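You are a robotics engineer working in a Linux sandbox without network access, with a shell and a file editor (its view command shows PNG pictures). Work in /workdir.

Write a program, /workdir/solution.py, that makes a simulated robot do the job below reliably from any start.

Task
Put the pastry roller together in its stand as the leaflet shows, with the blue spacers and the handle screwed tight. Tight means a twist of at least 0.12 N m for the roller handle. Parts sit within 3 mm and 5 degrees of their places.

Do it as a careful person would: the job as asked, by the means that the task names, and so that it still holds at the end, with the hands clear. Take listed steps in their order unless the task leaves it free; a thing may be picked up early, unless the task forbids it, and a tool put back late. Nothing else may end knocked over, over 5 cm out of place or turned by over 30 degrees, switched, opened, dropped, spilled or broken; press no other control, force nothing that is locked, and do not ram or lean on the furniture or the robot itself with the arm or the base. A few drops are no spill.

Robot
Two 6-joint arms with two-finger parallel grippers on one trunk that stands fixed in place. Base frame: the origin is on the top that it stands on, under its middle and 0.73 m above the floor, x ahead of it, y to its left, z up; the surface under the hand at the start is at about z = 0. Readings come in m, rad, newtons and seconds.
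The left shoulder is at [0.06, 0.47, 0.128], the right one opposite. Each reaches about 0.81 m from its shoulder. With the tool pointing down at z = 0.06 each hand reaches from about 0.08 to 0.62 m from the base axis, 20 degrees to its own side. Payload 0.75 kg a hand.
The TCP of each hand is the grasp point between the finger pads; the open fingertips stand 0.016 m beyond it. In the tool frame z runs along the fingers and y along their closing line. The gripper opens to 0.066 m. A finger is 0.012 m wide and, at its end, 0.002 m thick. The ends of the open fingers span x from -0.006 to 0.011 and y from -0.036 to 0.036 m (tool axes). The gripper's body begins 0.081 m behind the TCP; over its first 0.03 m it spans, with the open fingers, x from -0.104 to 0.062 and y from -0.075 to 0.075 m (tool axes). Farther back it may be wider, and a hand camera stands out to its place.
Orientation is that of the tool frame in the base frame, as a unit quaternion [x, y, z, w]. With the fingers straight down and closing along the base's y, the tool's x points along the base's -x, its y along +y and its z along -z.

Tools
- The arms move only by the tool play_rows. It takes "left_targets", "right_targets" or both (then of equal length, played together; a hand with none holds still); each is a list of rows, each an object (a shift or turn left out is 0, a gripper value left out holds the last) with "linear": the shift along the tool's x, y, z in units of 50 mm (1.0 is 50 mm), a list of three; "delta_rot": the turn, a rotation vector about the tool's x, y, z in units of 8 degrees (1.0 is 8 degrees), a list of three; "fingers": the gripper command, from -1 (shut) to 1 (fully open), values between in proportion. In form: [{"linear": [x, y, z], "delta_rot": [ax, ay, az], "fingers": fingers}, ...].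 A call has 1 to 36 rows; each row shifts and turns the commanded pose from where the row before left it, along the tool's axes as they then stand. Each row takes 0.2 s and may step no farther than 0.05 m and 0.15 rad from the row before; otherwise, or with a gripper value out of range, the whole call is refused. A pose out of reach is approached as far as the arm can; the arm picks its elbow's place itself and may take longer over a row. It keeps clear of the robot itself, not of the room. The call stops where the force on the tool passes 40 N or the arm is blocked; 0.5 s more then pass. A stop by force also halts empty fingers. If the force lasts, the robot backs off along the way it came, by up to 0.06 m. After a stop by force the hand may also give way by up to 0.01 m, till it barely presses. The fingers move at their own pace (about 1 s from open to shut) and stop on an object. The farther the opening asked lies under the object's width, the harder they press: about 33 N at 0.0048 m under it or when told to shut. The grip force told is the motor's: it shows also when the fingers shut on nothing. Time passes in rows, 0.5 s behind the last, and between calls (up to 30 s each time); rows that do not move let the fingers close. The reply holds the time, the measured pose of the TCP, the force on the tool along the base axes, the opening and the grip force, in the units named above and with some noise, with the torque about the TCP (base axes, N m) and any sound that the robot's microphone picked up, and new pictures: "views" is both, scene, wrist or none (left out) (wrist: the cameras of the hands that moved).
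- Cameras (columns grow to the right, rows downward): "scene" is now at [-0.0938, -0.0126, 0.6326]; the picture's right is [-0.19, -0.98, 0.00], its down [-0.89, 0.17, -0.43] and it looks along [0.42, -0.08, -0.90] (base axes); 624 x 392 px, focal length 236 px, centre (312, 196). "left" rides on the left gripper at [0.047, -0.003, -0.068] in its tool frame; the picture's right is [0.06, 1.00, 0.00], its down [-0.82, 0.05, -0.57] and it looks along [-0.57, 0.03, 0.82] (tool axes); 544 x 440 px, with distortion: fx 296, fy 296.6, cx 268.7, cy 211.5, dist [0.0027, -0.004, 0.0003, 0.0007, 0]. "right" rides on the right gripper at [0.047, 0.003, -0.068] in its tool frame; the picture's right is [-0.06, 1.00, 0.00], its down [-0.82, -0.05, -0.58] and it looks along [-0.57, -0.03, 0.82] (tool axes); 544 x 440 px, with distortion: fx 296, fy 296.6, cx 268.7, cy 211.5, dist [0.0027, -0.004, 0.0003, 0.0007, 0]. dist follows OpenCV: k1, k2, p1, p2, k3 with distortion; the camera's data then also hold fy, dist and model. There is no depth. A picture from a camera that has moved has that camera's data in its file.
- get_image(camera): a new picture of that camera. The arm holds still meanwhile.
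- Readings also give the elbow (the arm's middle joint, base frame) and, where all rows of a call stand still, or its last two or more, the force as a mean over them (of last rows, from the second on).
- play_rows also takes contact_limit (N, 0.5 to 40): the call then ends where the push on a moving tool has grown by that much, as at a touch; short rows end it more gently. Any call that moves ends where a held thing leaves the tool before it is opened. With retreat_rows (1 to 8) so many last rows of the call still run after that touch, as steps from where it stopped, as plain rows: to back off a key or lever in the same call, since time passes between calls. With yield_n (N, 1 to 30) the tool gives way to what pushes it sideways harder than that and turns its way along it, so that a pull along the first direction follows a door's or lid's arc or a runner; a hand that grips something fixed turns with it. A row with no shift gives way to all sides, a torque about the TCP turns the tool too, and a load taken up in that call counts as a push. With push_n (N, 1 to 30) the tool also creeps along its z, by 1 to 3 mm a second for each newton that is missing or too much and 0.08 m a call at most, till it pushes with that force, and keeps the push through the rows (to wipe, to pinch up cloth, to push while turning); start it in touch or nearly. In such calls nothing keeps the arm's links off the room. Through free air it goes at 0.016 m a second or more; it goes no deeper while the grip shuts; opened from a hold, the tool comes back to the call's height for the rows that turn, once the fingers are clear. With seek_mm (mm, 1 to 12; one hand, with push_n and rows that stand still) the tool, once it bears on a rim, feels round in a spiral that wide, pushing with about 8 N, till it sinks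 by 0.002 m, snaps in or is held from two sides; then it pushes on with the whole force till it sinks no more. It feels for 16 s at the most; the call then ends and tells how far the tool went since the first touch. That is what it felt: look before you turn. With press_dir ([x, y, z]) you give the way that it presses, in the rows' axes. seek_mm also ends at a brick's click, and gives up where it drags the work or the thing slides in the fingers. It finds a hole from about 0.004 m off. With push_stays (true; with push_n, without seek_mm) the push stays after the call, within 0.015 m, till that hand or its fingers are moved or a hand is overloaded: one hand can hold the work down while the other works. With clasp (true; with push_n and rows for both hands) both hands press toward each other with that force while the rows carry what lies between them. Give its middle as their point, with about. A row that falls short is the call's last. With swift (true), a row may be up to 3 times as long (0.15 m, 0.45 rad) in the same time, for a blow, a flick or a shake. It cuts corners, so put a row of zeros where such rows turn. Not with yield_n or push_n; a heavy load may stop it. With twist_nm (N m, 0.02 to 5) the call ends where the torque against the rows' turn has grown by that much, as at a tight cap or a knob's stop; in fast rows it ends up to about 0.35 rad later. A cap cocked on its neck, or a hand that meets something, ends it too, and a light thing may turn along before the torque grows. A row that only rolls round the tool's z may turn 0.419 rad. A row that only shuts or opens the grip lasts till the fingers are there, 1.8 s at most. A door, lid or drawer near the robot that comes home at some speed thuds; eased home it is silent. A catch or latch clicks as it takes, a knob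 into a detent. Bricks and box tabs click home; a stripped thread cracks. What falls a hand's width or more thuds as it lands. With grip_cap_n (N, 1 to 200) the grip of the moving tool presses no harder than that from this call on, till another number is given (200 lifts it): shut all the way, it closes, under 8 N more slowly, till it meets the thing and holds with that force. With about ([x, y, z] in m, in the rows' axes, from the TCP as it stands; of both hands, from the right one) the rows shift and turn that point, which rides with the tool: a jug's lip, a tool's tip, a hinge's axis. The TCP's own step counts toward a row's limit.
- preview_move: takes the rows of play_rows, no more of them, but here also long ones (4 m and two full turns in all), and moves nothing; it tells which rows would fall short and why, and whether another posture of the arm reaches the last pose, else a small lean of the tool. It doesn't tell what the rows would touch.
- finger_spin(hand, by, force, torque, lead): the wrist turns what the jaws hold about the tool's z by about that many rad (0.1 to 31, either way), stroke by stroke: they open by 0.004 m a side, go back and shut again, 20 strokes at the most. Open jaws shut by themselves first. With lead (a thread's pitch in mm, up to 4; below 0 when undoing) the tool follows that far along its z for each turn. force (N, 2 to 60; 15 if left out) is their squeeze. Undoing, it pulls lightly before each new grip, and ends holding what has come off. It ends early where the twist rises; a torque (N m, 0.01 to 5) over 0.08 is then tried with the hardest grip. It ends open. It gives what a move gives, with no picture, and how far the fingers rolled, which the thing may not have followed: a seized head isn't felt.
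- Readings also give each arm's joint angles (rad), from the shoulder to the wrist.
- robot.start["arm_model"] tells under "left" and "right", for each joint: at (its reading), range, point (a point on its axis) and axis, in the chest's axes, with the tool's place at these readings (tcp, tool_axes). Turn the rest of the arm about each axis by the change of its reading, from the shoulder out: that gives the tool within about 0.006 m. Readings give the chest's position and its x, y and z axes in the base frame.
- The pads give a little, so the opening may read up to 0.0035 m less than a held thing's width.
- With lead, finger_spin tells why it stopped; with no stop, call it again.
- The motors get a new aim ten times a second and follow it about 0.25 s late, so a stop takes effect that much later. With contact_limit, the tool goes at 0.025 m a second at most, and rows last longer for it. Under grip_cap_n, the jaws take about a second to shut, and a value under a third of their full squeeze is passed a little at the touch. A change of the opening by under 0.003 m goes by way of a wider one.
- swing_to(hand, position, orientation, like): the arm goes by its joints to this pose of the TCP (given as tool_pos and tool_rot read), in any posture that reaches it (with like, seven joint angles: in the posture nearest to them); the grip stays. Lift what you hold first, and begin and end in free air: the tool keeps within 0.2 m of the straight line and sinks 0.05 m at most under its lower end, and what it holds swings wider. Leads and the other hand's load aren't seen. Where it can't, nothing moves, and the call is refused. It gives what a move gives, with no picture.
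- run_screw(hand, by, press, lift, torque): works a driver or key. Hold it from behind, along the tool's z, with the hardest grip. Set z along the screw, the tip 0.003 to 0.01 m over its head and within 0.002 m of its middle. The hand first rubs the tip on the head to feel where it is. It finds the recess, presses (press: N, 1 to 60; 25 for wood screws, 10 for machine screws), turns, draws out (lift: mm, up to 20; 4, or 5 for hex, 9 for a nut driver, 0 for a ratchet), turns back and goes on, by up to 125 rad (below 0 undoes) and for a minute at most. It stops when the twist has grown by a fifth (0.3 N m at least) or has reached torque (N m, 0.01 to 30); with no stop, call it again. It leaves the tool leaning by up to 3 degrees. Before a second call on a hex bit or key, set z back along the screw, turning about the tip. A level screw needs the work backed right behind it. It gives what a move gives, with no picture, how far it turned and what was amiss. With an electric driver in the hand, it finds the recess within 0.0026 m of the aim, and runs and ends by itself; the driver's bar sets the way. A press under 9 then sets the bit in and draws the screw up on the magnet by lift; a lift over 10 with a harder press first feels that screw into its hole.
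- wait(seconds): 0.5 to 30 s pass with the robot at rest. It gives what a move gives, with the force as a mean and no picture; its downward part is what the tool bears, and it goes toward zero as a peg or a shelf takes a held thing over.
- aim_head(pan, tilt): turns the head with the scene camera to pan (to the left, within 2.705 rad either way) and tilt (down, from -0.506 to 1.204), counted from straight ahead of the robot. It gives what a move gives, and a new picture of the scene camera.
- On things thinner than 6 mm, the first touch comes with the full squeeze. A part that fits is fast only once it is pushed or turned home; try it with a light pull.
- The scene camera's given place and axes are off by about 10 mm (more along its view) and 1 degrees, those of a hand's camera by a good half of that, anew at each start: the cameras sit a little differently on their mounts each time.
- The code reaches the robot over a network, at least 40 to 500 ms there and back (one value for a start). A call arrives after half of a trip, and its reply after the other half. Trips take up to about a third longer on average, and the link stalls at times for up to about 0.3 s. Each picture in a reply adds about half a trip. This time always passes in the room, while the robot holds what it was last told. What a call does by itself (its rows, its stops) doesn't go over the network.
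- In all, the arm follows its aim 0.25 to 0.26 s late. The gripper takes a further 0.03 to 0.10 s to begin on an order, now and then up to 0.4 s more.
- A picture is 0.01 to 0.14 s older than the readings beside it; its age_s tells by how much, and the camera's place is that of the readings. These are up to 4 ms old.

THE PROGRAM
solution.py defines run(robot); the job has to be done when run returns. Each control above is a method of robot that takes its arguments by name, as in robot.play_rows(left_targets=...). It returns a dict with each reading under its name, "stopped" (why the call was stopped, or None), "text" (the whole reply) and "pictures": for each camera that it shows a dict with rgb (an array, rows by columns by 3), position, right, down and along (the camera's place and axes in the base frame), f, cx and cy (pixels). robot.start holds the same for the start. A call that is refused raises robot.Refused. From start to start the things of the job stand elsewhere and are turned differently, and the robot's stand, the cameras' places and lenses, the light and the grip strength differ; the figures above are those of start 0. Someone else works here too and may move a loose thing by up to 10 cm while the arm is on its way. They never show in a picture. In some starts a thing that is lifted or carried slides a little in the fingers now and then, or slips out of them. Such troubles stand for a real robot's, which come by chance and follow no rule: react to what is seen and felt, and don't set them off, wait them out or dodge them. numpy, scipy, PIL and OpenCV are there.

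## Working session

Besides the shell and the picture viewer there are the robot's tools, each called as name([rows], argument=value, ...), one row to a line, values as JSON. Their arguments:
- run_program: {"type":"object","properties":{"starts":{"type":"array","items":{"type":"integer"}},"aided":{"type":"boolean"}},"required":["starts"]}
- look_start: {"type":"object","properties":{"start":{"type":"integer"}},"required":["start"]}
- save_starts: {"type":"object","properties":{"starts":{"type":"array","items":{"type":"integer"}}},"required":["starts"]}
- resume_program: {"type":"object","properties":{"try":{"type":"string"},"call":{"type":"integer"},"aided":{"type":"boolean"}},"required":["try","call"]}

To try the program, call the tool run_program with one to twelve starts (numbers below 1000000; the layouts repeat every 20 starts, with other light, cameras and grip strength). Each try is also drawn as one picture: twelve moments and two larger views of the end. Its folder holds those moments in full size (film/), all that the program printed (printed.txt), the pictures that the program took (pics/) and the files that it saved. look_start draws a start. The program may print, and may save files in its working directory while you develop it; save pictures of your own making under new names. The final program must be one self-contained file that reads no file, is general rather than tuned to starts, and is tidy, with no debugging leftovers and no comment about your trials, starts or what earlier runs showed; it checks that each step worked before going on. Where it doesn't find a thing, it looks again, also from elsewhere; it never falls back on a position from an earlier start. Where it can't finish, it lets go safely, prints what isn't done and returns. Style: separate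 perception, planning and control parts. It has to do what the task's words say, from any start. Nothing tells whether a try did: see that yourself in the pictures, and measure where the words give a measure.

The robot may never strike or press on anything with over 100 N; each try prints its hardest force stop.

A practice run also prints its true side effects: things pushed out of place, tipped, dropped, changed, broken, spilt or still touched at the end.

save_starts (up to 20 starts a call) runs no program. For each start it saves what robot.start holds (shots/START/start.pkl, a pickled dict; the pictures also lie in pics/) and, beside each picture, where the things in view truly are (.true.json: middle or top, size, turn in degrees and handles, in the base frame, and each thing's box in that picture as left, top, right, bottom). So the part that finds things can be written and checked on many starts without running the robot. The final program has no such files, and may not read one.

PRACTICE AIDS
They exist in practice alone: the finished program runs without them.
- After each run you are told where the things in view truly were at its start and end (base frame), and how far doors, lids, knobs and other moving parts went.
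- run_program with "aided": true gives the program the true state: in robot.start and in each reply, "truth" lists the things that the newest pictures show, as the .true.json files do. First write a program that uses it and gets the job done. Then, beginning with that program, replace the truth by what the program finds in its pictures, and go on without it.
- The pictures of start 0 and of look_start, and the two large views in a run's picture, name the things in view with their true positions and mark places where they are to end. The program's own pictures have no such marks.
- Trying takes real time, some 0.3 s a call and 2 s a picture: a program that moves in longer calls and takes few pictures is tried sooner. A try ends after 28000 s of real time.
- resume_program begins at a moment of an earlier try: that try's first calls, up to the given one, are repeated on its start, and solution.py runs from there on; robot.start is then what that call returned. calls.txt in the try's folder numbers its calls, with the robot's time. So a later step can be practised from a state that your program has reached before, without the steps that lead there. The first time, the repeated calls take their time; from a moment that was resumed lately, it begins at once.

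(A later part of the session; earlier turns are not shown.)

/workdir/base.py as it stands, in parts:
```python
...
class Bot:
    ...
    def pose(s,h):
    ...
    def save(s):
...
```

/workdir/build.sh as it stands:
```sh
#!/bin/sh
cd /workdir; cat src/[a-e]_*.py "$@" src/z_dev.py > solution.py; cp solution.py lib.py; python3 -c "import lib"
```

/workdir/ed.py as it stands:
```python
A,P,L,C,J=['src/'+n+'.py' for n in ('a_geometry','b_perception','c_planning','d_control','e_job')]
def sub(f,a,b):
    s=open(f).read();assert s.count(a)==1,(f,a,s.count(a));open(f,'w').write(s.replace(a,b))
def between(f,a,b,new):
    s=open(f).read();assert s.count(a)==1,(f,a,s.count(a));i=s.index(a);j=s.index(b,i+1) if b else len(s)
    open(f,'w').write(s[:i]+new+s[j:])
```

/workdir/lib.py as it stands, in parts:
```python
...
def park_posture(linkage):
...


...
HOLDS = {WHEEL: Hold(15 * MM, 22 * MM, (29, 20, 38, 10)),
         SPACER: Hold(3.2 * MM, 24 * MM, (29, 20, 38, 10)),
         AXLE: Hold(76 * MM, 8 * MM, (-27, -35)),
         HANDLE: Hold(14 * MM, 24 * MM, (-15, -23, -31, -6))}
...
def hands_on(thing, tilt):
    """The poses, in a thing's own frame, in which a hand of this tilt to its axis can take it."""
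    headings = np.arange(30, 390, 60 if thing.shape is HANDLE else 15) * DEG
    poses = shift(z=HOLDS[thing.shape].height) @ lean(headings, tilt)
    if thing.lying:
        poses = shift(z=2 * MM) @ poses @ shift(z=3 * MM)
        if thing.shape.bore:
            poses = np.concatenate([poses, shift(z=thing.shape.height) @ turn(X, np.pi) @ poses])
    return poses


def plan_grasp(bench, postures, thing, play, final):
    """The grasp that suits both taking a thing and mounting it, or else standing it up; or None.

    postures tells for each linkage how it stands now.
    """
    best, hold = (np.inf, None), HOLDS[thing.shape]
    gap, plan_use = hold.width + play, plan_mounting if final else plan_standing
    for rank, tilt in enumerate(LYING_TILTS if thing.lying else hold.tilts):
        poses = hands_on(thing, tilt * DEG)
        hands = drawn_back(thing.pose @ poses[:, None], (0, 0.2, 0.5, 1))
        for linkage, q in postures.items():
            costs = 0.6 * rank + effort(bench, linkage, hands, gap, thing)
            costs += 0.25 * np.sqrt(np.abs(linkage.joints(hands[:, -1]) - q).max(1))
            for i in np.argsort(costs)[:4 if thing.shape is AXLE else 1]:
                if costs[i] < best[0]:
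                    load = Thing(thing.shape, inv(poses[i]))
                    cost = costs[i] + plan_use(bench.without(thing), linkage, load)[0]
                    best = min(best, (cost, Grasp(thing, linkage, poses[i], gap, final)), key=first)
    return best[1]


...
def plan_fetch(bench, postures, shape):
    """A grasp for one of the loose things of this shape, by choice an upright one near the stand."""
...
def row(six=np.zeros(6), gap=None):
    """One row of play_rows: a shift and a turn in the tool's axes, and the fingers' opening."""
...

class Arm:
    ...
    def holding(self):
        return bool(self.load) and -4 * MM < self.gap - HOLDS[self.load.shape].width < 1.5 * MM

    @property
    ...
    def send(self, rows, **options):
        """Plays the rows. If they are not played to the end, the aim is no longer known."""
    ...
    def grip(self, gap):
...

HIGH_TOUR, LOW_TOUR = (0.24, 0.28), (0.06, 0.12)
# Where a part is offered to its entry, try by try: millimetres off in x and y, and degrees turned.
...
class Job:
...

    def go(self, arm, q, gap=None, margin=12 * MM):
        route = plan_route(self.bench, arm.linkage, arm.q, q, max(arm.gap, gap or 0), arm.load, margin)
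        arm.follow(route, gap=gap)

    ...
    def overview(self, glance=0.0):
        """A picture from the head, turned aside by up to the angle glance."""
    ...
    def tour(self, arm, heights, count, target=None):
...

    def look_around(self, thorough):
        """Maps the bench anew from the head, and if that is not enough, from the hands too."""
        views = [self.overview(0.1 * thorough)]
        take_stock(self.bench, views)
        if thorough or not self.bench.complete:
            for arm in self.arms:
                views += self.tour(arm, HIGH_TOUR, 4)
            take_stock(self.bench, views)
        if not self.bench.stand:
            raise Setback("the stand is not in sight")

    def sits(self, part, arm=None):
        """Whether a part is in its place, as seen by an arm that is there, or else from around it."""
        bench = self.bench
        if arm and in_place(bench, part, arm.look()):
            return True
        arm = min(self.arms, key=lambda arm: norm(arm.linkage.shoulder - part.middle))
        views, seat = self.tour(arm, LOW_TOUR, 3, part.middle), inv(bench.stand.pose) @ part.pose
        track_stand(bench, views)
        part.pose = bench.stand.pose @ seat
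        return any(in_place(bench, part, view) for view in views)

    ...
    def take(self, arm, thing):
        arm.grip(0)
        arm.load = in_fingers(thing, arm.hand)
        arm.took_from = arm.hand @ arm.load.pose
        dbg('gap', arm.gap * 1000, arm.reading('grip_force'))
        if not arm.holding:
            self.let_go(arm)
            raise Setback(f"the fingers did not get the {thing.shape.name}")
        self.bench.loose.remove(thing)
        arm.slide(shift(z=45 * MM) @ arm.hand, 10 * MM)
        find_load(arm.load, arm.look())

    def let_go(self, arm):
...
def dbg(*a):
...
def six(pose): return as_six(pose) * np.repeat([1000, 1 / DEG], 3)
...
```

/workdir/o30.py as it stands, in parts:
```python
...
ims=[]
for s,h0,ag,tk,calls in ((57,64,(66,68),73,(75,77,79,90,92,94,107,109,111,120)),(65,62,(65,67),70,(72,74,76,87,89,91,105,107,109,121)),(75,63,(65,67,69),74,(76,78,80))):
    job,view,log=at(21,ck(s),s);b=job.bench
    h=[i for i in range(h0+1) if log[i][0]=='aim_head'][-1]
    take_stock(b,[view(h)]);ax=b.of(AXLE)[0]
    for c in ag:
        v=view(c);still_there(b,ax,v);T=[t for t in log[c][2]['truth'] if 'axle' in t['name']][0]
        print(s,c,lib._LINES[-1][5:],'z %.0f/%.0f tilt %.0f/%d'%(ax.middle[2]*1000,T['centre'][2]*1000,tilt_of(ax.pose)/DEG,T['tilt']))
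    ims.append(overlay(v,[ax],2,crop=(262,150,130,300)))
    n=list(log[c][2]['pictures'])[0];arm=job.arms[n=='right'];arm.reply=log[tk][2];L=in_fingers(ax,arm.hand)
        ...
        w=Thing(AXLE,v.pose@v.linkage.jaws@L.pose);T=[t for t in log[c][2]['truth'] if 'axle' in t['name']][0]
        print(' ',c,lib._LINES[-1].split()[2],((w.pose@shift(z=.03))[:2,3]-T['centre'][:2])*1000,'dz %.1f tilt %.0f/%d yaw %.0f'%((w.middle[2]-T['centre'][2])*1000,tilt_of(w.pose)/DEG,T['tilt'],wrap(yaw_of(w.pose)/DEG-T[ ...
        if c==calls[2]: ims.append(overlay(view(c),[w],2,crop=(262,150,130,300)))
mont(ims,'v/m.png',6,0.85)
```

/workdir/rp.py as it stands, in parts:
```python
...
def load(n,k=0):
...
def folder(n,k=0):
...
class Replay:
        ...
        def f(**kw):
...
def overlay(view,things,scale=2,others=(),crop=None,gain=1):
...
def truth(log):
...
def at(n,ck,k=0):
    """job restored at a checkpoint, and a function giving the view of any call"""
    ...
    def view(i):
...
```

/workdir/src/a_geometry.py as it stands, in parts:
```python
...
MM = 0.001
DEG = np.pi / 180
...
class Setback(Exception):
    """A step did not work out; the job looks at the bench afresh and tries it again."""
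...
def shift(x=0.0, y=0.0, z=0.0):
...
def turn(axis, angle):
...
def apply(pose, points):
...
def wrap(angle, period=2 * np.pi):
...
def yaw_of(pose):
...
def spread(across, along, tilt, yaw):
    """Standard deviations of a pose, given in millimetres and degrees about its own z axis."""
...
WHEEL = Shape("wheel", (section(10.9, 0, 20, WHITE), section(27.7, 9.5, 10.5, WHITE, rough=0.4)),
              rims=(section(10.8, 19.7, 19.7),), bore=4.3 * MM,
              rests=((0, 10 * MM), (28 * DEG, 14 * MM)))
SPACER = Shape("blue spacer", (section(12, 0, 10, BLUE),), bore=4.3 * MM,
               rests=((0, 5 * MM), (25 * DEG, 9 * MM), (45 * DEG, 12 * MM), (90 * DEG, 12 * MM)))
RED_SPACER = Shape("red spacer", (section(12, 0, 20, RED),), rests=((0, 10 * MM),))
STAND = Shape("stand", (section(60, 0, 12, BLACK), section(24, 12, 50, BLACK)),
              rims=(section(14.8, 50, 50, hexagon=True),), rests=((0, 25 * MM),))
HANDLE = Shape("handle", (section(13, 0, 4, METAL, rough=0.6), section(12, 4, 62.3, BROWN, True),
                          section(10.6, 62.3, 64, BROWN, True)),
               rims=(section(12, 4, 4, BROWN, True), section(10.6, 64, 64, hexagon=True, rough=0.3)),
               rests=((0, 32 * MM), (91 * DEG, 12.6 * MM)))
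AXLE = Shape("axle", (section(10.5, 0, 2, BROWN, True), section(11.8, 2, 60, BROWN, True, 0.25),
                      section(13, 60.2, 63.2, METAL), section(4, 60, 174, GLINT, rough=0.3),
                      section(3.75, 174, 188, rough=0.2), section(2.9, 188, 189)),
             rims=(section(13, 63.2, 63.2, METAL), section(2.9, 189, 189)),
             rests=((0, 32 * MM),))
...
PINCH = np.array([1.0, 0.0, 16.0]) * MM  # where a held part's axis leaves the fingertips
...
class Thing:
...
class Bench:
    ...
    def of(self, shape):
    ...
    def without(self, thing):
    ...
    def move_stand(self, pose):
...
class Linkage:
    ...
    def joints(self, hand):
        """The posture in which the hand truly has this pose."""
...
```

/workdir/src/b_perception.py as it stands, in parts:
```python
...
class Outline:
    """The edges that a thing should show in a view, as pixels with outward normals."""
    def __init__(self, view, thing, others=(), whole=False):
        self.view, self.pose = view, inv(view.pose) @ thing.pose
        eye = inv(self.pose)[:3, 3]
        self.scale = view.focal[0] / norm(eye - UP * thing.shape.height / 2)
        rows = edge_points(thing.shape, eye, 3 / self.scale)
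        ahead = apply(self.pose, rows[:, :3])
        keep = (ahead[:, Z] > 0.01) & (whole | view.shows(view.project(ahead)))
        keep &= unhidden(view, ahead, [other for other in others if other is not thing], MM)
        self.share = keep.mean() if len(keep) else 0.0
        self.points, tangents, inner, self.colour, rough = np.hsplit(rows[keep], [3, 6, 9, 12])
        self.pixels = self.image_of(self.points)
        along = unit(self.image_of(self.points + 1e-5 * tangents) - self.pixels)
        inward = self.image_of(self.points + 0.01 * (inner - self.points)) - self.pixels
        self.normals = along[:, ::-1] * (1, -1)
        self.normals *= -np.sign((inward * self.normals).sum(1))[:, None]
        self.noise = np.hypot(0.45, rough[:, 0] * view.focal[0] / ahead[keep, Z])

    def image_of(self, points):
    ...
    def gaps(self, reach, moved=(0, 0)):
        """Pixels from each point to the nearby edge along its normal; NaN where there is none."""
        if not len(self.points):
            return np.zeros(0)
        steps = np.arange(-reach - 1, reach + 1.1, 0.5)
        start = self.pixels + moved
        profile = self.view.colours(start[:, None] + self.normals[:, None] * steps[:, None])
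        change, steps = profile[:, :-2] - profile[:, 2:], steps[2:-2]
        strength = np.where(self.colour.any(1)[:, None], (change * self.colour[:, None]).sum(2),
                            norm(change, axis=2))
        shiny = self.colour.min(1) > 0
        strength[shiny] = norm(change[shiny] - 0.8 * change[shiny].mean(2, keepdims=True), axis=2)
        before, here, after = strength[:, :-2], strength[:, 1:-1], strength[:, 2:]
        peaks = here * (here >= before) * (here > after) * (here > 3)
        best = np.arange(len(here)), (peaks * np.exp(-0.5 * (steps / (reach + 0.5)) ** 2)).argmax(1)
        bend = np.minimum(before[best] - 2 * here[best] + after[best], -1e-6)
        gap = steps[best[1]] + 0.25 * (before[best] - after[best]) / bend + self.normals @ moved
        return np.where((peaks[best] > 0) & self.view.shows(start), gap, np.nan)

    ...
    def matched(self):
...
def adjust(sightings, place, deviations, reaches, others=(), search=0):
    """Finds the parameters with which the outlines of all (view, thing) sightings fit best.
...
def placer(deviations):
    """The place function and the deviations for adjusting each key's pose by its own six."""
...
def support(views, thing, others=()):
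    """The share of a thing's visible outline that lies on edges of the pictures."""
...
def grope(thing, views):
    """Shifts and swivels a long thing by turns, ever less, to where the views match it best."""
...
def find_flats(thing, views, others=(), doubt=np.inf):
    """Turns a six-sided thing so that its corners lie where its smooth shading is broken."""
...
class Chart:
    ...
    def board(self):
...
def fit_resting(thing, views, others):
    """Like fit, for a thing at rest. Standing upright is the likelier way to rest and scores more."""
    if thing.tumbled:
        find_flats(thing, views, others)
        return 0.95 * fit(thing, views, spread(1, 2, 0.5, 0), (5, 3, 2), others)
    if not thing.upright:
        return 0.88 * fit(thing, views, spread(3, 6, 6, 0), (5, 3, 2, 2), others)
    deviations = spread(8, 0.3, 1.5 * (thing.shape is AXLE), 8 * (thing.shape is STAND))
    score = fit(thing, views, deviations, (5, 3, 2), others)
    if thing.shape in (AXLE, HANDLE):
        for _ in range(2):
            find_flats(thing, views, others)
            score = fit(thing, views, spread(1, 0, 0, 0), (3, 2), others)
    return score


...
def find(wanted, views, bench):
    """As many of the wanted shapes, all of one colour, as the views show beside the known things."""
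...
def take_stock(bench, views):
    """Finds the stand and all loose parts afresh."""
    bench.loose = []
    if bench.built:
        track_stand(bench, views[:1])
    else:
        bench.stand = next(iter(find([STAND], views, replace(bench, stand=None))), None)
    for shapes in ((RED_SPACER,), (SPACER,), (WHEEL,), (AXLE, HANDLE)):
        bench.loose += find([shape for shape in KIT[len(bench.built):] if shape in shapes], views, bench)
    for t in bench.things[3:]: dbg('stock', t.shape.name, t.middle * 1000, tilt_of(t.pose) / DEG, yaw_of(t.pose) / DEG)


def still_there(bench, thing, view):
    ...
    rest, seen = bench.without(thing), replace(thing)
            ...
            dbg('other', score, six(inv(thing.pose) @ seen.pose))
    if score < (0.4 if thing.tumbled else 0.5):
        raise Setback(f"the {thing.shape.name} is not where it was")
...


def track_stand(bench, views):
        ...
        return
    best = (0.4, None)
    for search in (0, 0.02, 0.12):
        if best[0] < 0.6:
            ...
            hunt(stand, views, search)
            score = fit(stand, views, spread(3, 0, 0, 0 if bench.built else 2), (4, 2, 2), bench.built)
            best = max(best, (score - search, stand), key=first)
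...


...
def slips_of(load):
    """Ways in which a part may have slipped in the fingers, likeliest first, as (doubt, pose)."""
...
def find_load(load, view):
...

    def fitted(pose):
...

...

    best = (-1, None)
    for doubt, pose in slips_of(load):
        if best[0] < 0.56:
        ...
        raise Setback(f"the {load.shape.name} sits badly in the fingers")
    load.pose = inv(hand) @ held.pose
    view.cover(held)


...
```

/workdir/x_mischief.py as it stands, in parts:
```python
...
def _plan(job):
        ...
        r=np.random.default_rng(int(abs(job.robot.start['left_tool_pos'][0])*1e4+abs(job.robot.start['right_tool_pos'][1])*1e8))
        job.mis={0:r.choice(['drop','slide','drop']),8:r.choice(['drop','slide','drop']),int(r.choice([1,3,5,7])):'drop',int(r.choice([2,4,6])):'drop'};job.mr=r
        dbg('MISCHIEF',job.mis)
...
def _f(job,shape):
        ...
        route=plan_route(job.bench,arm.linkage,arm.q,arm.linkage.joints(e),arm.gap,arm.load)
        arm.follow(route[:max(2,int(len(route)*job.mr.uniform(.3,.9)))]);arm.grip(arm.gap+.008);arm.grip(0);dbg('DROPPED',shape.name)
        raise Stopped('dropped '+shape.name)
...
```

View /workdir/v/m.png

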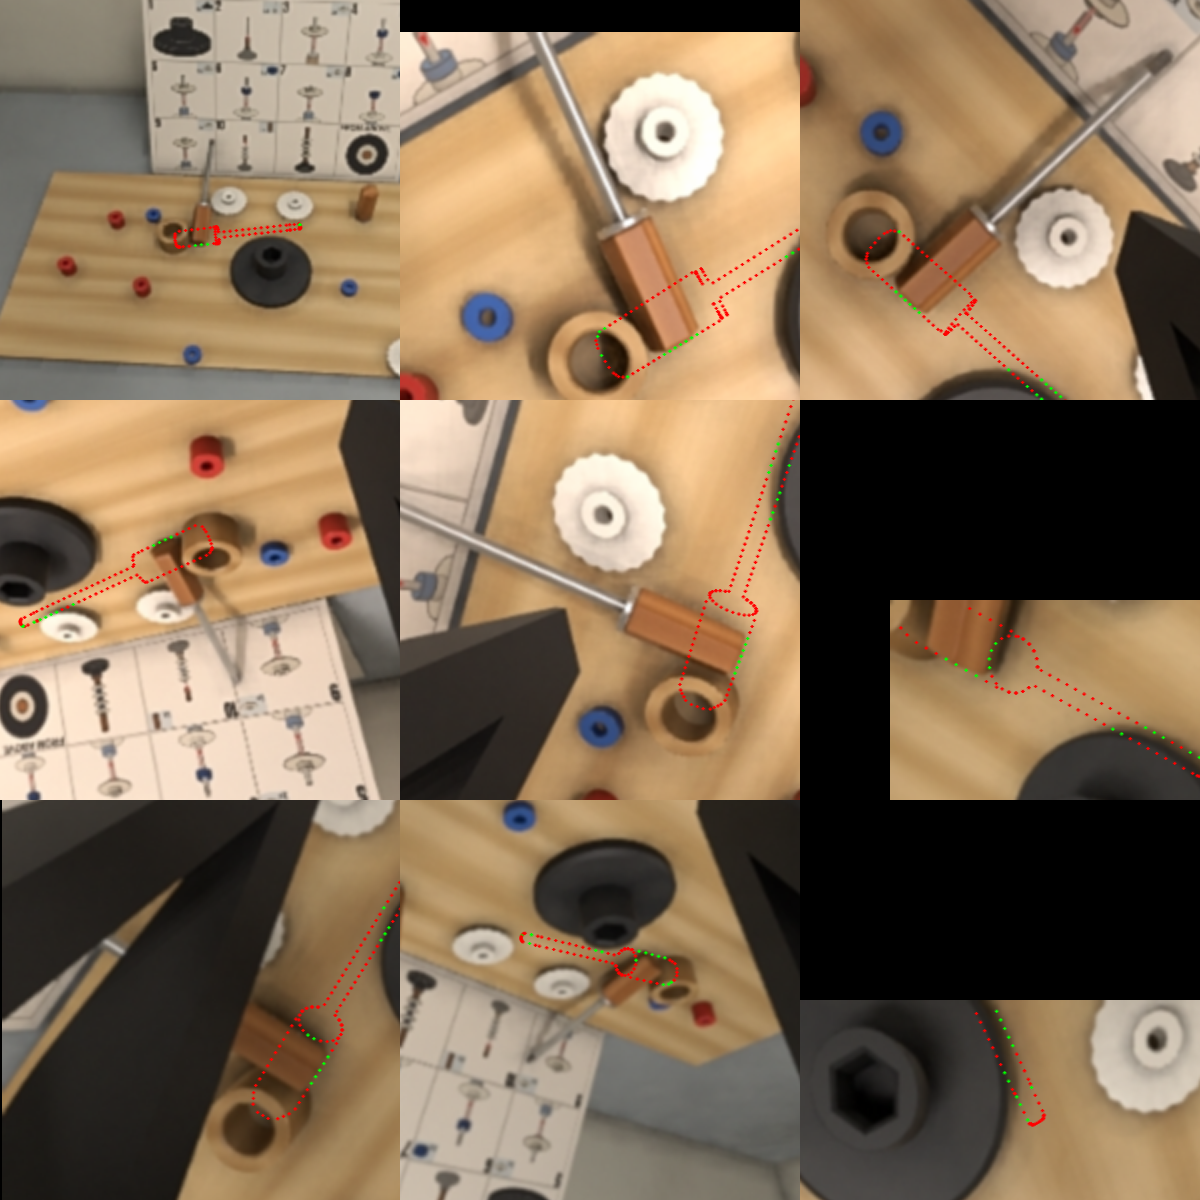

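```bash
cd /workdir && python3 - <<'E'
s=open('o30.py').read()
s=s.replace("    take_stock(b,[view(h)]);ax=b.of(AXLE)[0]\n","""    fn=f'v/ax{s}.npy'
    if not os.path.exists(fn):
        b=b.without(b.of(AXLE)[0]);np.save(fn,find([AXLE],[view(h)],b)[0].pose)
        ax=Thing(AXLE,np.load(fn));V=[view(c) for c in (h,)+ag];grope(ax,V);fit_resting(ax,V,[]);fit_resting(ax,V,[]);np.save(fn,ax.pose)
    b.loose=[];ax=Thing(AXLE,np.load(fn))
""").replace("crop=(262,150,130,300)","crop=(262,170,150,340)").replace("6,0.85","6,0.75").replace("[ax],2,","[ax],2.5,").replace("[w],2,","[w],2.5,")
open('o30.py','w').write(s)
E
export OMP_NUM_THREADS=1; rm v/m.png; python3 -u o30.py 2>&1 | cut -c1-150
```

```text
57 66 again axle 0.62 [-0.63 -0.02 -0.15  0.    0.06  0.  ] z 24/23 tilt 88/89
57 68 again axle 0.58 [-0.03  0.01  0.26 -0.01  0.37  1.  ] z 24/23 tilt 88/89
  75 0.58 [ 54.38 -27.9 ] dz 1.0 tilt 89/89 yaw 23
  77 0.64 [-4.63  3.36] dz -2.8 tilt 2/1 yaw -0
  79 0.63 [-3.83  4.29] dz -2.3 tilt 1/1 yaw -0
  90 0.65 [-3.32  5.65] dz -1.4 tilt 1/2 yaw -1
  92 0.69 [-2.62  4.72] dz -2.3 tilt 0/2 yaw -1
  94 0.60 [-4.35  7.27] dz -2.1 tilt 0/2 yaw -1
  107 0.65 [-2.87  6.01] dz -2.0 tilt 1/3 yaw -0
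  109 0.59 [-2.71  7.8 ] dz -1.7 tilt 0/3 yaw -2
  111 0.65 [-5.99 12.38] dz -1.4 tilt 5/8 yaw -1
  120 0.57 [-11.64   9.38] dz 1.1 tilt 5/8 yaw -1
65 65 again axle 0.52 [ 0.06  1.35 -0.47  0.77 -1.28  8.  ] z 28/23 tilt 101/89
65 67 again axle 0.50 [  0.42  -0.42   1.29  -0.03   0.1  -14.  ] z 27/23 tilt 101/89
  72 0.60 [43.62 43.8 ] dz 2.3 tilt 88/90 yaw -27
  74 0.65 [  2.03 -11.48] dz -2.1 tilt 0/2 yaw -0
  76 0.73 [  2.65 -12.42] dz -2.9 tilt 2/2 yaw 1
  87 0.74 [  2.74 -11.09] dz -2.5 tilt 0/2 yaw 0
  89 0.72 [  2.35 -11.61] dz -1.9 tilt 1/2 yaw 1
  91 0.66 [  3.8  -11.12] dz -1.8 tilt 1/2 yaw -1
  105 0.70 [  2.38 -11.65] dz -2.1 tilt 1/4 yaw 0
  107 0.67 [  3.6  -12.86] dz -1.5 tilt 1/4 yaw -0
  109 0.73 [  4.32 -12.9 ] dz -2.1 tilt 1/4 yaw 0
  121 0.59 [  1.69 -16.26] dz -1.5 tilt 2/7 yaw 1
Traceback (most recent call last):
  File "/workdir/o30.py", line 14, in <module>
    v=view(c);still_there(b,ax,v);T=[t for t in log[c][2]['truth'] if 'axle' in t['name']][0]
              ~~~~~~~~~~~^^^^^^^^
  File "/workdir/lib.py", line 930, in still_there
    raise Setback(f"the {thing.shape.name} is not where it was")
lib.Setback: the axle is not where it was
```

View /workdir/v/m.png

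```text
The path /workdir/v/m.png does not exist. Please provide a valid path.
```

```bash
cd /workdir && python3 - <<'E'
s=open('o30.py').read()
s=s.replace(",(75,63,(65,67,69),74,(76,78,80))","").replace("        if c==calls[2]:","        if c in calls[2::3]: print('     true-stand',(T['centre']-b.stand.pose[:3,3])*1000,'est',(w.middle-b.stand.pose[:3,3])*1000,'q',v.q,'hand z',(v.pose@v.linkage.jaws)[:3,2]);ims.append(overlay(view(c-2),[b.stand],1.5))\n        if c==calls[2]:").replace("        print(' ',c,","        if 0: print(' ',c,").replace("    ims.append(overlay(v,[ax]","    0 and ims.append(overlay(v,[ax]").replace("ims,'v/m.png',6,0.75","[ims[i] for i in (0,1,4,5)],'v/m.png',2,0.8").replace("[w],2.5,crop=(262,170,150,340)","[w,b.stand],1.5")
open('o30.py','w').write(s)
E
export OMP_NUM_THREADS=1; python3 -u o30.py 2>&1 | cut -c1-170
```

```text
57 66 again axle 0.62 [-0.63 -0.02 -0.15  0.    0.06  0.  ] z 24/23 tilt 88/89
57 68 again axle 0.58 [-0.03  0.01  0.26 -0.01  0.37  1.  ] z 24/23 tilt 88/89
     true-stand [  4.6   -2.17 153.61] est [  0.56   3.29 151.29] q [-0.92  0.35  1.64 -1.16  0.77  1.53] hand z [-0.16 -0.8  -0.57]
     true-stand [  3.6   -5.17 155.61] est [ -0.67   1.58 153.51] q [-0.95  0.32  1.66 -1.11  0.69  1.41] hand z [-0.09 -0.8  -0.59]
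     true-stand [  5.6  -10.17 155.61] est [  0.28  -2.91 154.23] q [-1.02  0.29  1.66 -0.82  0.53  0.99] hand z [ 0.05 -0.76 -0.65]
65 65 again axle 0.52 [ 0.06  1.35 -0.47  0.77 -1.28  8.  ] z 28/23 tilt 101/89
65 67 again axle 0.50 [  0.42  -0.42   1.29  -0.03   0.1  -14.  ] z 27/23 tilt 101/89
     true-stand [ -1.88   7.82 155.72] est [ -0.15  -3.13 152.84] q [ 0.56  0.27  1.75  1.    1.24 -1.89] hand z [-0.36  0.72 -0.59]
     true-stand [ -3.88   8.82 156.72] est [ -1.12  -2.14 154.94] q [ 0.56  0.24  1.79  1.04  1.19 -1.91] hand z [-0.33  0.75 -0.57]
     true-stand [ -5.88  10.82 154.72] est [ -2.02  -0.9  152.58] q [ 0.56  0.34  1.65  0.98  1.35 -1.93] hand z [-0.46  0.68 -0.57]
```

View /workdir/v/m.png

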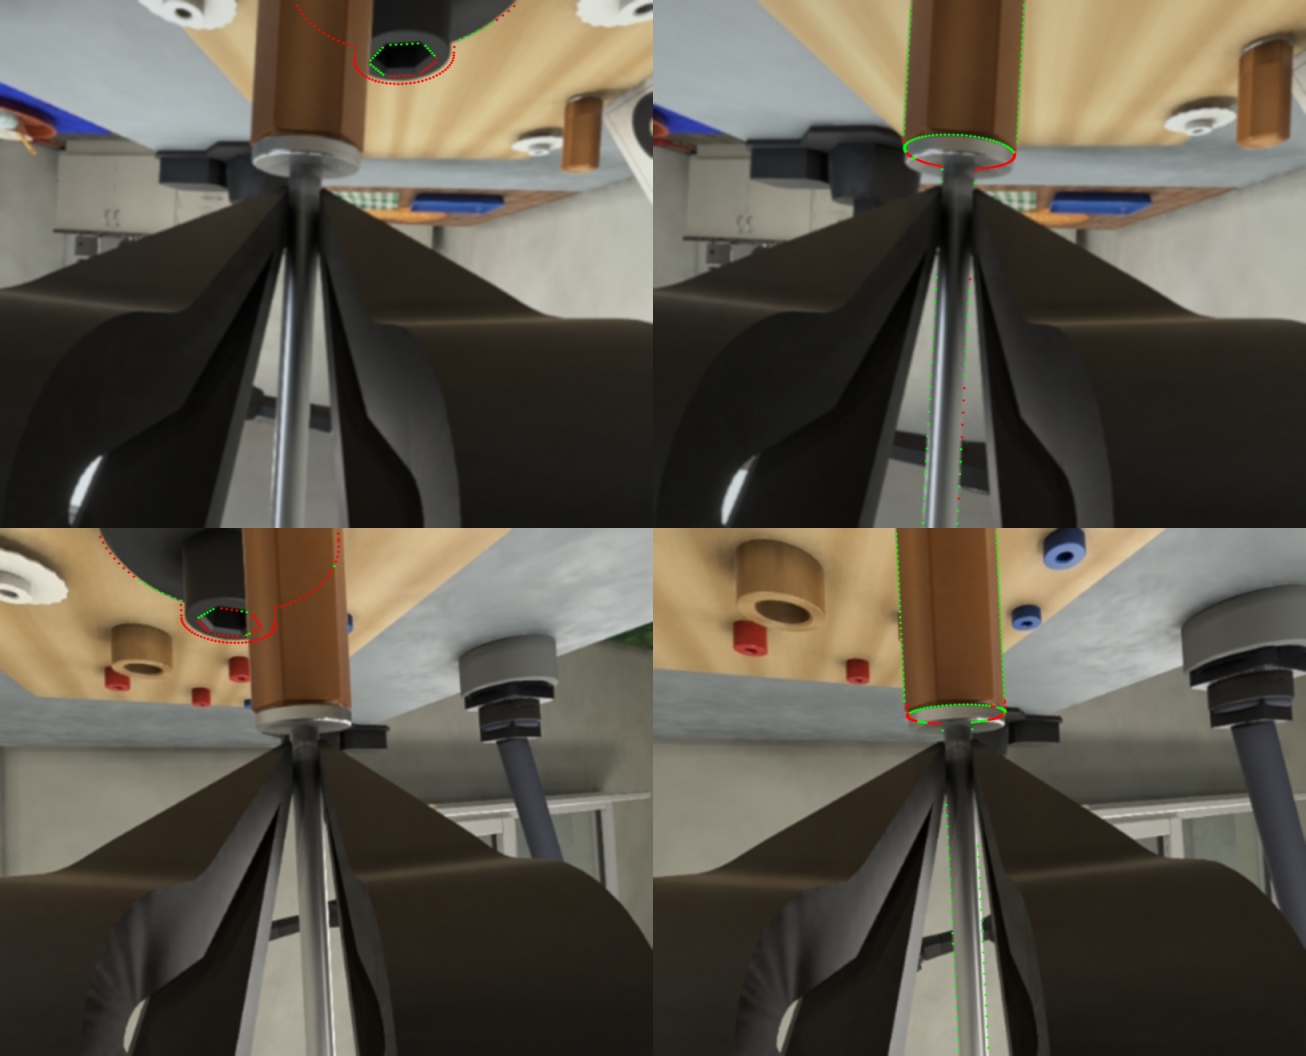

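```bash
cd /workdir && cat > o31.py <<'E'
import os;os.environ['DEVPRINT']=''
from rp import *
def ck(s): return min(int(f.split('_')[-1][:-4]) for f in glob.glob(folder(21,s)+'/ck_*'))
for s,calls in ((57,(77,90,92)),(65,(74,87,89))):
    job,view,log=at(21,ck(s),s);b=job.bench
    print('stand',b.stand.pose[:3,3]*1000,[t['centre'] for t in log[0][2]['truth'] if 'stand' in t['name']])
    for c in calls:
        v=view(c);p=v.pose.copy();M=[t for t in b.things if t.shape in (STAND,WHEEL,RED_SPACER,SPACER,HANDLE) and Outline(v,t).share>.2]+[b.board]
        for r in ((6,),(6,4,2,2)): adjust([(v,t) for t in M if len(r)>1 or t is not b.board],*placer({v:spread(8,8,2,2)}),r,search=12*(len(r)==1))
        print(s,c,len(M),'cam true-est',(v.pose-p)[:3,3]*1000,six(inv(p)@v.pose)[3:],np.array([support([v],t) for t in M]),'pinch in cam',apply(v.linkage.jaws,PINCH[None])*1000)
    for c in range(calls[0]+2,calls[0]+12,3): print([ (t['centre'],t['tilt'],t['foot_top_z']) for t in log[c][2]['truth'] if 'axle' in t['name']])
E
python3 o31.py; grep "down \|settle" runs/021_start65/dbg.txt | sed -n '3,24p' | cut -c1-90
```

```text
stand [275.4  -46.83   9.39] [[0.28, -0.05, 0.034]]
57 77 7 cam true-est [1.56 0.18 0.6 ] [-0.06 -0.18 -0.06] [0.44 0.86 0.82 0.23 0.67 0.9  0.54] pinch in cam [[ -4.74 -10.75  90.  ]]
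57 90 7 cam true-est [ 1.12 -0.03  0.2 ] [-0.13 -0.1  -0.02] [0.36 0.88 0.83 0.34 0.7  0.88 0.57] pinch in cam [[ -4.74 -10.75  90.  ]]
57 92 7 cam true-est [-0.63  0.06  0.58] [0.05 0.09 0.09] [0.37 0.69 0.95 0.54 0.63 0.79 0.6 ] pinch in cam [[ -4.74 -10.75  90.  ]]
[([0.28, -0.049, 0.163], 1, [0.068, 0.257])]
[([0.279, -0.049, 0.159], 1, [0.065, 0.253])]
[([0.281, -0.05, 0.152], 1, [0.057, 0.246])]
[([0.278, -0.051, 0.162], 2, [0.068, 0.257])]
stand [ 331.88 -107.82    9.28] [[0.33, -0.1, 0.034]]
65 74 9 cam true-est [ 0.82 -0.69  1.55] [0.02 0.05 0.02] [0.45 0.71 1.   0.74 0.52 0.08 0.33 0.98 0.7 ] pinch in cam [[-4.61 -5.53 98.13]]
65 87 9 cam true-est [0.69 0.42 1.23] [0.03 0.05 0.03] [0.55 0.   0.04 1.   0.   0.92 0.64 0.94 0.75] pinch in cam [[-4.61 -5.53 98.13]]
65 89 9 cam true-est [ 1.13 -0.96  1.82] [0.02 0.06 0.07] [0.47 1.   1.   0.74 0.81 0.   0.22 0.98 0.67] pinch in cam [[-4.61 -5.53 98.13]]
[([0.33, -0.1, 0.165], 2, [0.07, 0.259])]
[([0.329, -0.102, 0.16], 1, [0.066, 0.255])]
[([0.33, -0.1, 0.15], 1, [0.056, 0.245])]
[([0.329, -0.097, 0.164], 2, [0.069, 0.259])]
[80] settle 4 [ 0.33 -0.17  0.86]
[81] down 3.00 [ 0.97  0.44 -2.66 -0.24  0.13  0.3 ] [1.6 0.7 3. ]
[82] down 8.00 [ 0.34 -0.41 -6.13 -0.01 -0.01  0.21] [0.9 0.8 4.3]
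[83] down 16.00 [ 2.67 -1.5  -6.55  0.01 -0.89 -0.17] [ 2.3  0.2 11.5]
[98] settle 7 [-0.14  0.41 -1.69]
[99] down 3.00 [-0.52 -0.36 -3.46 -0.05  0.27 -0.08] [1.6 0.2 3.5]
[100] down 8.00 [ 1.53  0.17 -6.    0.15 -0.05 -0.1 ] [2.6 1.  5.7]
[101] down 16.00 [ 3.78 -0.   -6.37 -0.03 -0.87 -0.23] [1.7 0.1 9.8]
[110] settle 1 [-0.62 -0.14 -2.05]
[111] down 3.00 [ 0.22  1.48 -3.5   0.45  0.    0.17] [1.8 1.2 3.2]
[112] down 8.00 [ 0.15  0.42 -4.86  0.12 -0.39 -0.12] [2.2 0.2 6. ]
[113] down 16.00 [ 4.04  0.43 -5.53  0.04 -1.2  -0.52] [ 2.   0.6 12.9]
[122] settle 1 [-0.06  0.34  1.09]
[123] down 3.00 [ 0.74  1.67 -2.82  0.18 -0.07 -0.16] [ 2.8 -0.6  5.1]
[124] down 8.00 [ 1.8   2.27 -3.03  0.21 -0.59 -0.03] [1.9 1.4 7.4]
[125] down 16.00 [ 6.02  2.93 -3.93  0.63 -1.59 -0.58] [-0.8 -0.2 11.5]
[137] settle 4 [0.07 0.62 1.34]
[138] down 3.00 [ 1.5   0.28 -2.21  0.16 -0.28 -0.48] [ 2.2 -0.4  5.1]
[139] down 8.00 [ 0.14 -0.74 -8.47 -0.03 -0.17 -0.21] [-2.7  0.3  1.3]
[140] down 16.00 [  0.33  -1.29 -16.5    0.23  -0.05  -0.65] [ 0.8 -0.4  3.7]
[141] down 30.00 [ -0.15  -0.85 -32.58   0.49   0.11  -0.5 ] [-4.1 -1.6  2.4]
[142] down 38.00 [  1.35  -0.99 -34.08   0.15  -0.61  -0.61] [ 2.  -3.6  9.1]
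```

```bash
cd /workdir && cat > o32.py <<'E'
import os;os.environ['DEVPRINT']=''
from rp import *
import re
for d in sorted(glob.glob('runs/01[89]_*')+glob.glob('runs/02[01]_*')):
    L=open(d+'/dbg.txt').read().split('CHECKPOINT add_part 1')[0].split('\n')
    C=[int(re.match(r'\[(\d+)',l)[1]) for l in L if 'down 3.00' in l]
    if not C: continue
    log=pickle.load(open(d+'/log.pkl','rb'));S=[t['centre'] for t in truth(log[:50]) if 'stand' in t['name']][0]
    o=''
    for c in C:
        for t in log[c][2].get('truth',[]):
            if 'axle' in t['name']: o+=' (%d,%d y%d t%d)'%(*np.round((np.array(t['centre'])-S)[:2]*1000),wrap(t['yaw']-25,60),t['tilt'])
    print(d[5:],o,[l.split()[-1] for l in L if '] stand' in l and 'find' not in l][:3])
E
python3 o32.py
```

```text
018_start20  (2,0 y4 t1) ['-0.14]', '-0.04]']
018_start21  (1,1 y3 t1) ['0.28]', '0.22]']
018_start22  (0,-1 y5 t1) ['-0.29]', '-0.18]']Traceback (most recent call last):
  File "/workdir/o32.py", line 5, in <module>
    L=open(d+'/dbg.txt').read().split('CHECKPOINT add_part 1')[0].split('\n')
      ~~~~^^^^^^^^^^^^^^
FileNotFoundError: [Errno 2] No such file or directory: 'runs/019_start23/dbg.txt'
```

```bash
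cd /workdir && sed -i "s|^    L=open|    if not os.path.exists(d+'/log.pkl'): continue\n    L=open|" o32.py && python3 o32.py 2>&1 | tr -d "']["
```

```text
018_start20  (2,0 y4 t1) -0.14, -0.04
018_start21  (1,1 y3 t1) 0.28, 0.22
018_start22  (0,-1 y5 t1) -0.29, -0.18
019_start24  (1,0 y3 t0) -0.09
019_start29  (0,0 y5 t1) 
019_start33  (1,1 y5 t0) 0.01
019_start34  (1,1 y8 t0) 0.01, 0.01
019_start39  (-1,2 y5 t1) 0.16, 0.01
020_start43  (0,2 y2 t1) 0.25, 0.07
020_start45  (0,1 y-26 t1) (1,2 y-26 t2) (-1,2 y-19 t1) (2,3 y27 t2) (0,2 y-26 t1) (1,1 y-25 t1) (0,0 y7 t1) -0.43, -0.59, 0.41
020_start47  (1,-2 y5 t1) -0.06
020_start48  (0,1 y5 t0) -0.07
020_start50  (1,-1 y4 t0) -0.06
020_start51  (1,-1 y9 t1) 0.25
020_start52  (1,4 y8 t3) (1,2 y8 t1) -0.19, -0.29, 0.07
020_start53  (0,-1 y7 t1) -0.11, -0.09
020_start59  (1,-1 y4 t1) -0.22
021_start56  (0,0 y6 t1) -0.01
021_start57  (-1,0 y-7 t0) (2,-3 y-1 t2) (2,-7 y16 t7) (-1,4 y4 t2) 2.68, , 1.15
021_start65  (-2,1 y16 t1) (0,1 y13 t2) (-3,5 y22 t4) (-1,5 y-6 t5) (-1,2 y6 t0) -2.31, -2.95, -3.59
021_start68  (3,-1 y-2 t2) 2.72, 2.69, 2.72
021_start75  (3,1 y15 t4) 0.33, 0.03
```

```bash
cd /workdir && python3 - <<'E'
from ed import *
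sub(P,'''    """Finds the stand and all loose parts afresh."""
    bench.loose = []
    if bench.built:
''','''    """Finds the stand and all loose parts afresh. Only the hands see how the socket is turned."""
    bench.loose = []
    if bench.built or bench.stand and not views[-1].linkage:
''')
sub(P,'''    best = (0.4, None)
''','''    best, yaw = (0.4, None), 2 * bool(views[0].linkage and not bench.built)
''')
sub(P,"spread(3, 0, 0, 0 if bench.built else 2)","spread(3, 0, 0, yaw)")
sub(P,'''        shiny = self.colour.min(1) > 0
        strength[shiny] = norm(change[shiny] - 0.8 * change[shiny].mean(2, keepdims=True), axis=2)
''','''        strength[self.shiny] = norm(change - 0.8 * change.mean(2, keepdims=True), axis=2)[self.shiny]
''')
sub(P,'''        self.pixels = self.image_of(self.points)
''','''        self.pixels, self.shiny = self.image_of(self.points), self.colour.min(1) > 0
''')
between(P,"    best = (-1, None)\n    for doubt, pose in slips_of","    load.pose = inv(hand) @ held.pose",'''    def score(held):
        """Leaves out the axle's rod, which looks the same however far it has slid."""
        outline = Outline(view, held)
        return (outline.matched() & ~outline.shiny).sum() / max((~outline.shiny).sum(), 20)

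    best = (-1, None)
    for doubt, pose in slips_of(load):
        if best[0] < 0.56:
            held = fitted(pose)
            if score(held) > 0.4 and held.shape is AXLE:
                find_flats(held, [view], doubt=30 * DEG)
            if score(held) > 0.4 and doubt:
                held = fitted(inv(hand) @ held.pose)
            best = max(best, (score(held) - doubt, held), key=first)
    held = best[1]
    dbg('load', best[0], held and six(inv(hand @ load.pose) @ held.pose), 'gap', view.gap * 1000)
    if score(held) < 0.45:
        raise Setback(f"the {load.shape.name} sits badly in the fingers")
''')
sub(L,'''    if thing.lying:
        poses = shift(z=2 * MM) @ poses @ shift(z=3 * MM)
''','''    if thing.tumbled:
        poses = np.concatenate([shift(z=out * MM) @ poses @ shift(z=6 * MM) for out in (4, 30, 60)])
    elif thing.lying:
        poses = shift(z=2 * MM) @ poses @ shift(z=3 * MM)
''')
sub(L,'''            costs += 0.25 * np.sqrt(np.abs(linkage.joints(hands[:, -1]) - q).max(1))
''','''            costs += 0.25 * np.sqrt(np.abs(linkage.joints(hands[:, -1]) - q).max(1))
            costs += 20 * poses[:, Z, 3] * thing.tumbled
''')
sub(C,'''        return bool(self.load) and -4 * MM < self.gap - HOLDS[self.load.shape].width < 1.5 * MM
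''','''        return bool(self.load) and self.gap > 2 * MM
''')
sub(J,'''        if not arm.holding:
            self.let_go(arm)
''','''        if not -4 * MM < arm.gap - HOLDS[thing.shape].width < 1.5 * MM:
            self.let_go(arm)
''')
sub(J,"HIGH_TOUR, LOW_TOUR = (0.24, 0.28), (0.06, 0.12)","HIGH_TOUR, MIDDLE_TOUR, LOW_TOUR = (0.24, 0.28), (0.11, 0.16), (0.06, 0.12)")
between(J,"    def look_around(","    def sits(",'''    def look_around(self, thorough):
        """Maps the bench anew from the head. The hands look for what is missing, and at what has fallen."""
        bench, views = self.bench, [self.overview(0.1 * thorough)]
        take_stock(bench, views)
        if thorough or not bench.complete:
            for arm in self.arms:
                views += self.tour(arm, HIGH_TOUR, 4)
            take_stock(bench, views)
        fallen = [thing for thing in bench.loose if not thing.upright]
        for thing in fallen:
            with suppress(Setback):
                views += self.tour(self.arm_near(thing), MIDDLE_TOUR, 3, thing.middle)
        if fallen:
            take_stock(bench, views)
        if not bench.stand:
            raise Setback("the stand is not in sight")

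''')
sub(J,'''        arm = min(self.arms, key=lambda arm: norm(arm.linkage.shoulder - part.middle))
        views, seat = self.tour(arm, LOW_TOUR, 3, part.middle), inv(bench.stand.pose) @ part.pose
''','''        views = self.tour(self.arm_near(part), LOW_TOUR, 3, part.middle)
        seat = inv(bench.stand.pose) @ part.pose
''')
sub(J,'''    def go(self''','''    def arm_near(self, thing):
        return min(self.arms, key=lambda arm: norm(arm.linkage.shoulder - thing.middle))

    def go(self''')
s=open('x_mischief.py').read()
s=s.replace("arm.grip(arm.gap+.008);arm.grip(0)","arm.grip(arm.gap+.008);arm.send([row()]*3);arm.grip(0)").replace("0:r.choice(['drop','slide','drop'])","0:'drop'").replace("uniform(.3,.9)","uniform(.4,1)")
open('x_mischief.py','w').write(s)
E
./build.sh; export OMP_NUM_THREADS=1; python3 o22.py | tail -8 | cut -c1-150; for s in 56 57 65 68; do echo == $s; grep "SETB\|fetch\|DROP\|again\|other" runs/021_start$s/dbg.txt | cut -c1-100 | awk '/fetch handle|no handle/{p=1} p{print}'; done
```

```text
47 311 handle 0.64 [-0.01  0.2  -0.54 -0.54 -0.02  1.41] dz 0.3 tilt 1/0 0.0s
52 70 axle 0.61 [-0.86 -1.03 -0.12 -0.71  0.63 -4.45 dz 3.7 tilt 3/4 0.1s
53 111 blue spacer 0.58 [-0.13 -0.07  0.65  0.41  1.47  0.01] dz -0.6 tilt 1/1 0.0s
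55 61 axle 0.75 [  1.05  -3.14 -22.98  -0.82   0.16  -9.32 dz -1.4 tilt 2/0 0.5s
55 63 axle 0.64 [-18.99  25.79   4.38  14.55  11.94  -5.61 dz -2.5 tilt 21/18 2.0s
55 65 axle 0.64 [-20.53  21.61   4.23  11.89  11.46  -1.08 dz -1.3 tilt 21/23 0.3s
59 269 handle 0.59 [ 1.24  0.86  0.56 -0.69  1.57  0.32] dz 0.1 tilt 4/4 0.0s
{'wheel': np.float64(0.816), 'blue spacer': np.float64(0.828), 'handle': np.float64(0.795), 'axle': np.float64(0.762)}
== 56
[344] fetch handle right True [ 414.27 -120.95   41.  ] 0.00 tilt -23.00 44.00 [ 0.65  0.41  1.7   0
[346] again handle 0.88 [ 0.43 -0.47 -0.11  0.    0.   -5.  ]
[348] again handle 0.73 [-0.83 -0.74  0.43  0.    0.   -0.  ]
[358] DROPPED handle
[358] SETBACK dropped handle
[360] fetch handle right True [409.11 -29.71  41.  ] 0.00 tilt -23.00 44.00 [ 0.79  0.6   1.39  0.38
[362] again handle 0.86 [  1.14  -0.08  -0.47   0.     0.   -17.  ]
[362] fetch handle right True [409.82 -28.82  40.53] 0.00 tilt -23.00 44.00 [ 0.83  0.56  1.45  0.24
[364] again handle 0.87 [ 0.84 -0.32  0.06  0.    0.   -1.  ]
[366] again handle 0.79 [0.56 1.02 0.28 0.   0.   3.  ]
== 57
[413] fetch handle right True [ 435.94 -216.95   41.  ] 0.00 tilt -23.00 44.00 [ 0.76  0.43  1.68 -0
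[416] again handle 0.85 [ 0.64 -1.18 -0.18  0.    0.    6.  ]
[418] again handle 0.73 [ 2.58 -0.87  0.41  0.    0.    3.  ]
[426] DROPPED handle
[426] SETBACK dropped handle
[428] fetch handle right True [ 353.13 -161.1    18.34] 99.87 tilt -85.00 44.00 [0.55 0.31 1.98 0.84
[430] again handle 0.62 [  3.48  -1.44   1.59   2.61 -11.06  -0.  ]
[430] other 0.62 [  3.48  -1.44   1.59   2.61 -11.06  -0.  ]
[432] again handle 0.46 [-1.36  1.86 -0.1   2.12  1.57 -0.  ]
[432] SETBACK the handle is not where it was
[452] fetch handle right True [ 351.05 -160.36   21.32] 90.69 tilt -70.00 44.00 [0.59 0.23 2.13 1.02
[454] again handle 0.67 [ 0.61 -1.02 -0.22 -0.78 -0.73  0.  ]
[454] other 0.67 [ 0.61 -1.02 -0.22 -0.78 -0.73  0.  ]
[456] again handle 0.60 [-0.34 -0.04  0.12  0.25  0.42 -0.  ]
[456] other 0.60 [-0.34 -0.04  0.12  0.25  0.42 -0.  ]
== 65
[415] fetch handle right True [ 379.22 -232.79   41.  ] 0.00 tilt -15.00 44.00 [ 0.53  0.34  1.78  0
[417] again handle 0.93 [ 0.09  0.74 -0.08  0.    0.    8.  ]
[419] again handle 0.77 [-1.1  -1.94  0.5   0.    0.   -2.  ]
[429] DROPPED handle
[429] SETBACK dropped handle
[431] fetch handle right True [ 398.01 -186.35   40.99] 0.00 tilt -15.00 44.00 [ 0.65  0.31  1.84  0
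[433] again handle 0.17 [-10.74  -5.34   0.01   0.     0.    -1.  ]
[433] SETBACK the handle is not where it was
[452] fetch handle right True [ 413.33 -191.81   21.43] 90.94 tilt -70.00 44.00 [0.44 0.4  1.85 0.79
[454] again handle 0.70 [ 3.32  1.87 -0.57  0.57 -1.21  0.  ]
[454] other 0.70 [ 3.32  1.87 -0.57  0.57 -1.21  0.  ]
[456] again handle 0.69 [-2.68 -1.78  0.93 -1.25  2.81 -0.  ]
[456] other 0.69 [-2.68 -1.78  0.93 -1.25  2.81 -0.  ]
== 68
[342] SETBACK no handle is within reach
[344] fetch handle left True [447.16  25.42  41.  ] 0.00 tilt -15.00 44.00 [-0.92  0.76  1.06  0.12 
[346] again handle 0.89 [-0.95 -0.18 -0.04  0.    0.   11.  ]
[348] again handle 0.78 [-0.18 -0.21 -0.19  0.    0.    0.  ]
[357] DROPPED handle
[357] SETBACK dropped handle
[376] fetch handle left True [391.85  41.78  21.21] 90.87 tilt -85.00 44.00 [-0.84  0.49  1.63 -0.55
[379] again handle 0.58 [ 3.19 -2.04 -0.42 -0.74 -1.93 -0.  ]
[381] again handle 0.44 [-0.39  0.85  0.24  0.05  0.45 -0.  ]
[381] SETBACK the handle is not where it was
[400] fetch handle left True [391.4   41.68  20.07] 90.38 tilt 70.00 35.00 [-0.75  0.59  1.5  -0.75 
[403] again handle 0.64 [-0.99 -0.52 -1.16  0.03  0.32  0.  ]
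[405] again handle 0.62 [ 0.1   0.72 -0.09  0.56  0.45  0.  ]
```

```bash
cd /workdir && python3 - <<'E'
from ed import *
sub(P,"(0.4 if thing.tumbled else 0.5)","(0.5 if seen.upright else 0.4)")
E
./build.sh; ls runs/021_start68/ck*; cat > o33.py <<'E'
import os;os.environ['DEVPRINT']=''
from rp import *
import time
name=sys.argv[1];shape={'h':HANDLE,'w':WHEEL,'s':SPACER}[name]
cks=sorted(int(f.split('_')[-1][:-4]) for f in glob.glob(folder(21,68)+'/ck_*'))
job,view,log=at(21,cks[{'h':8,'w':7,'s':6}[name]],68);b=job.bench
print('board',b.board.pose[:2,3],len(b.built),[(t.middle,yaw_of(t.pose)/DEG) for t in b.of(shape)])
post={a.linkage:park_posture(a.linkage) for a in job.arms};h=b.of(shape)[0]
for dx in eval(sys.argv[2]):
  B=replace(b,board=replace(b.board),stand=replace(b.stand),built=[replace(t) for t in b.built],loose=[h],fixed=b.fixed[:3])
  B.board.pose=shift(dx)@B.board.pose;B.move_stand(shift(dx)@B.stand.pose);print('dx',dx)
  for x in (.15,.135,.11,.07):
    o=''
    for y in np.arange(-.3,.05,.06):
        n=''
        for yaw in (0,20,40) if name=='h' else (0,):
            h.pose=B.board.pose@shift(x,y)@turn(Z,yaw*DEG)
            try: g=plan_fetch(B,post,shape);n+='F' if g.final else 'n'
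            except Setback: n+='.'
        o+=n+' '
    print(x,o)
E
export OMP_NUM_THREADS=1; (python3 o33.py h "(0,)" > v/a.txt &  python3 o33.py h "(.05,)" > v/b.txt; wait; cat v/a.txt v/b.txt)
```

```text
runs/021_start68/ck_171.pkl
runs/021_start68/ck_197.pkl
runs/021_start68/ck_226.pkl
runs/021_start68/ck_267.pkl
runs/021_start68/ck_294.pkl
runs/021_start68/ck_317.pkl
runs/021_start68/ck_342.pkl
runs/021_start68/ck_437.pkl
runs/021_start68/ck_47.pkl
runs/021_start68/ck_482.pkl
runs/021_start68/ck_483.pkl
runs/021_start68/ck_95.pkl
board [0.31 0.01] 8 [(array([0.46, 0.02, 0.02]), np.float64(9.485982745276424))]
dx 0
0.15 FFF FFF FFF FFF FFF FFF 
0.135 FFF FFF FFF FFF FFF FFF 
0.11 FFF FFF FFF FFF FFF FFF 
0.07 FFF FFF FFF FFF FFF .FF 
board [0.31 0.01] 8 [(array([0.46, 0.02, 0.02]), np.float64(9.485982745276424))]
dx 0.05
0.15 FFF FFF FFF FFF FFF FFF 
0.135 FFF FFF FFF FFF FFF FFF 
0.11 FFF FFF FFF FFF FFF FFF 
0.07 FFF FFF FFF FFF FFF .FF 
```

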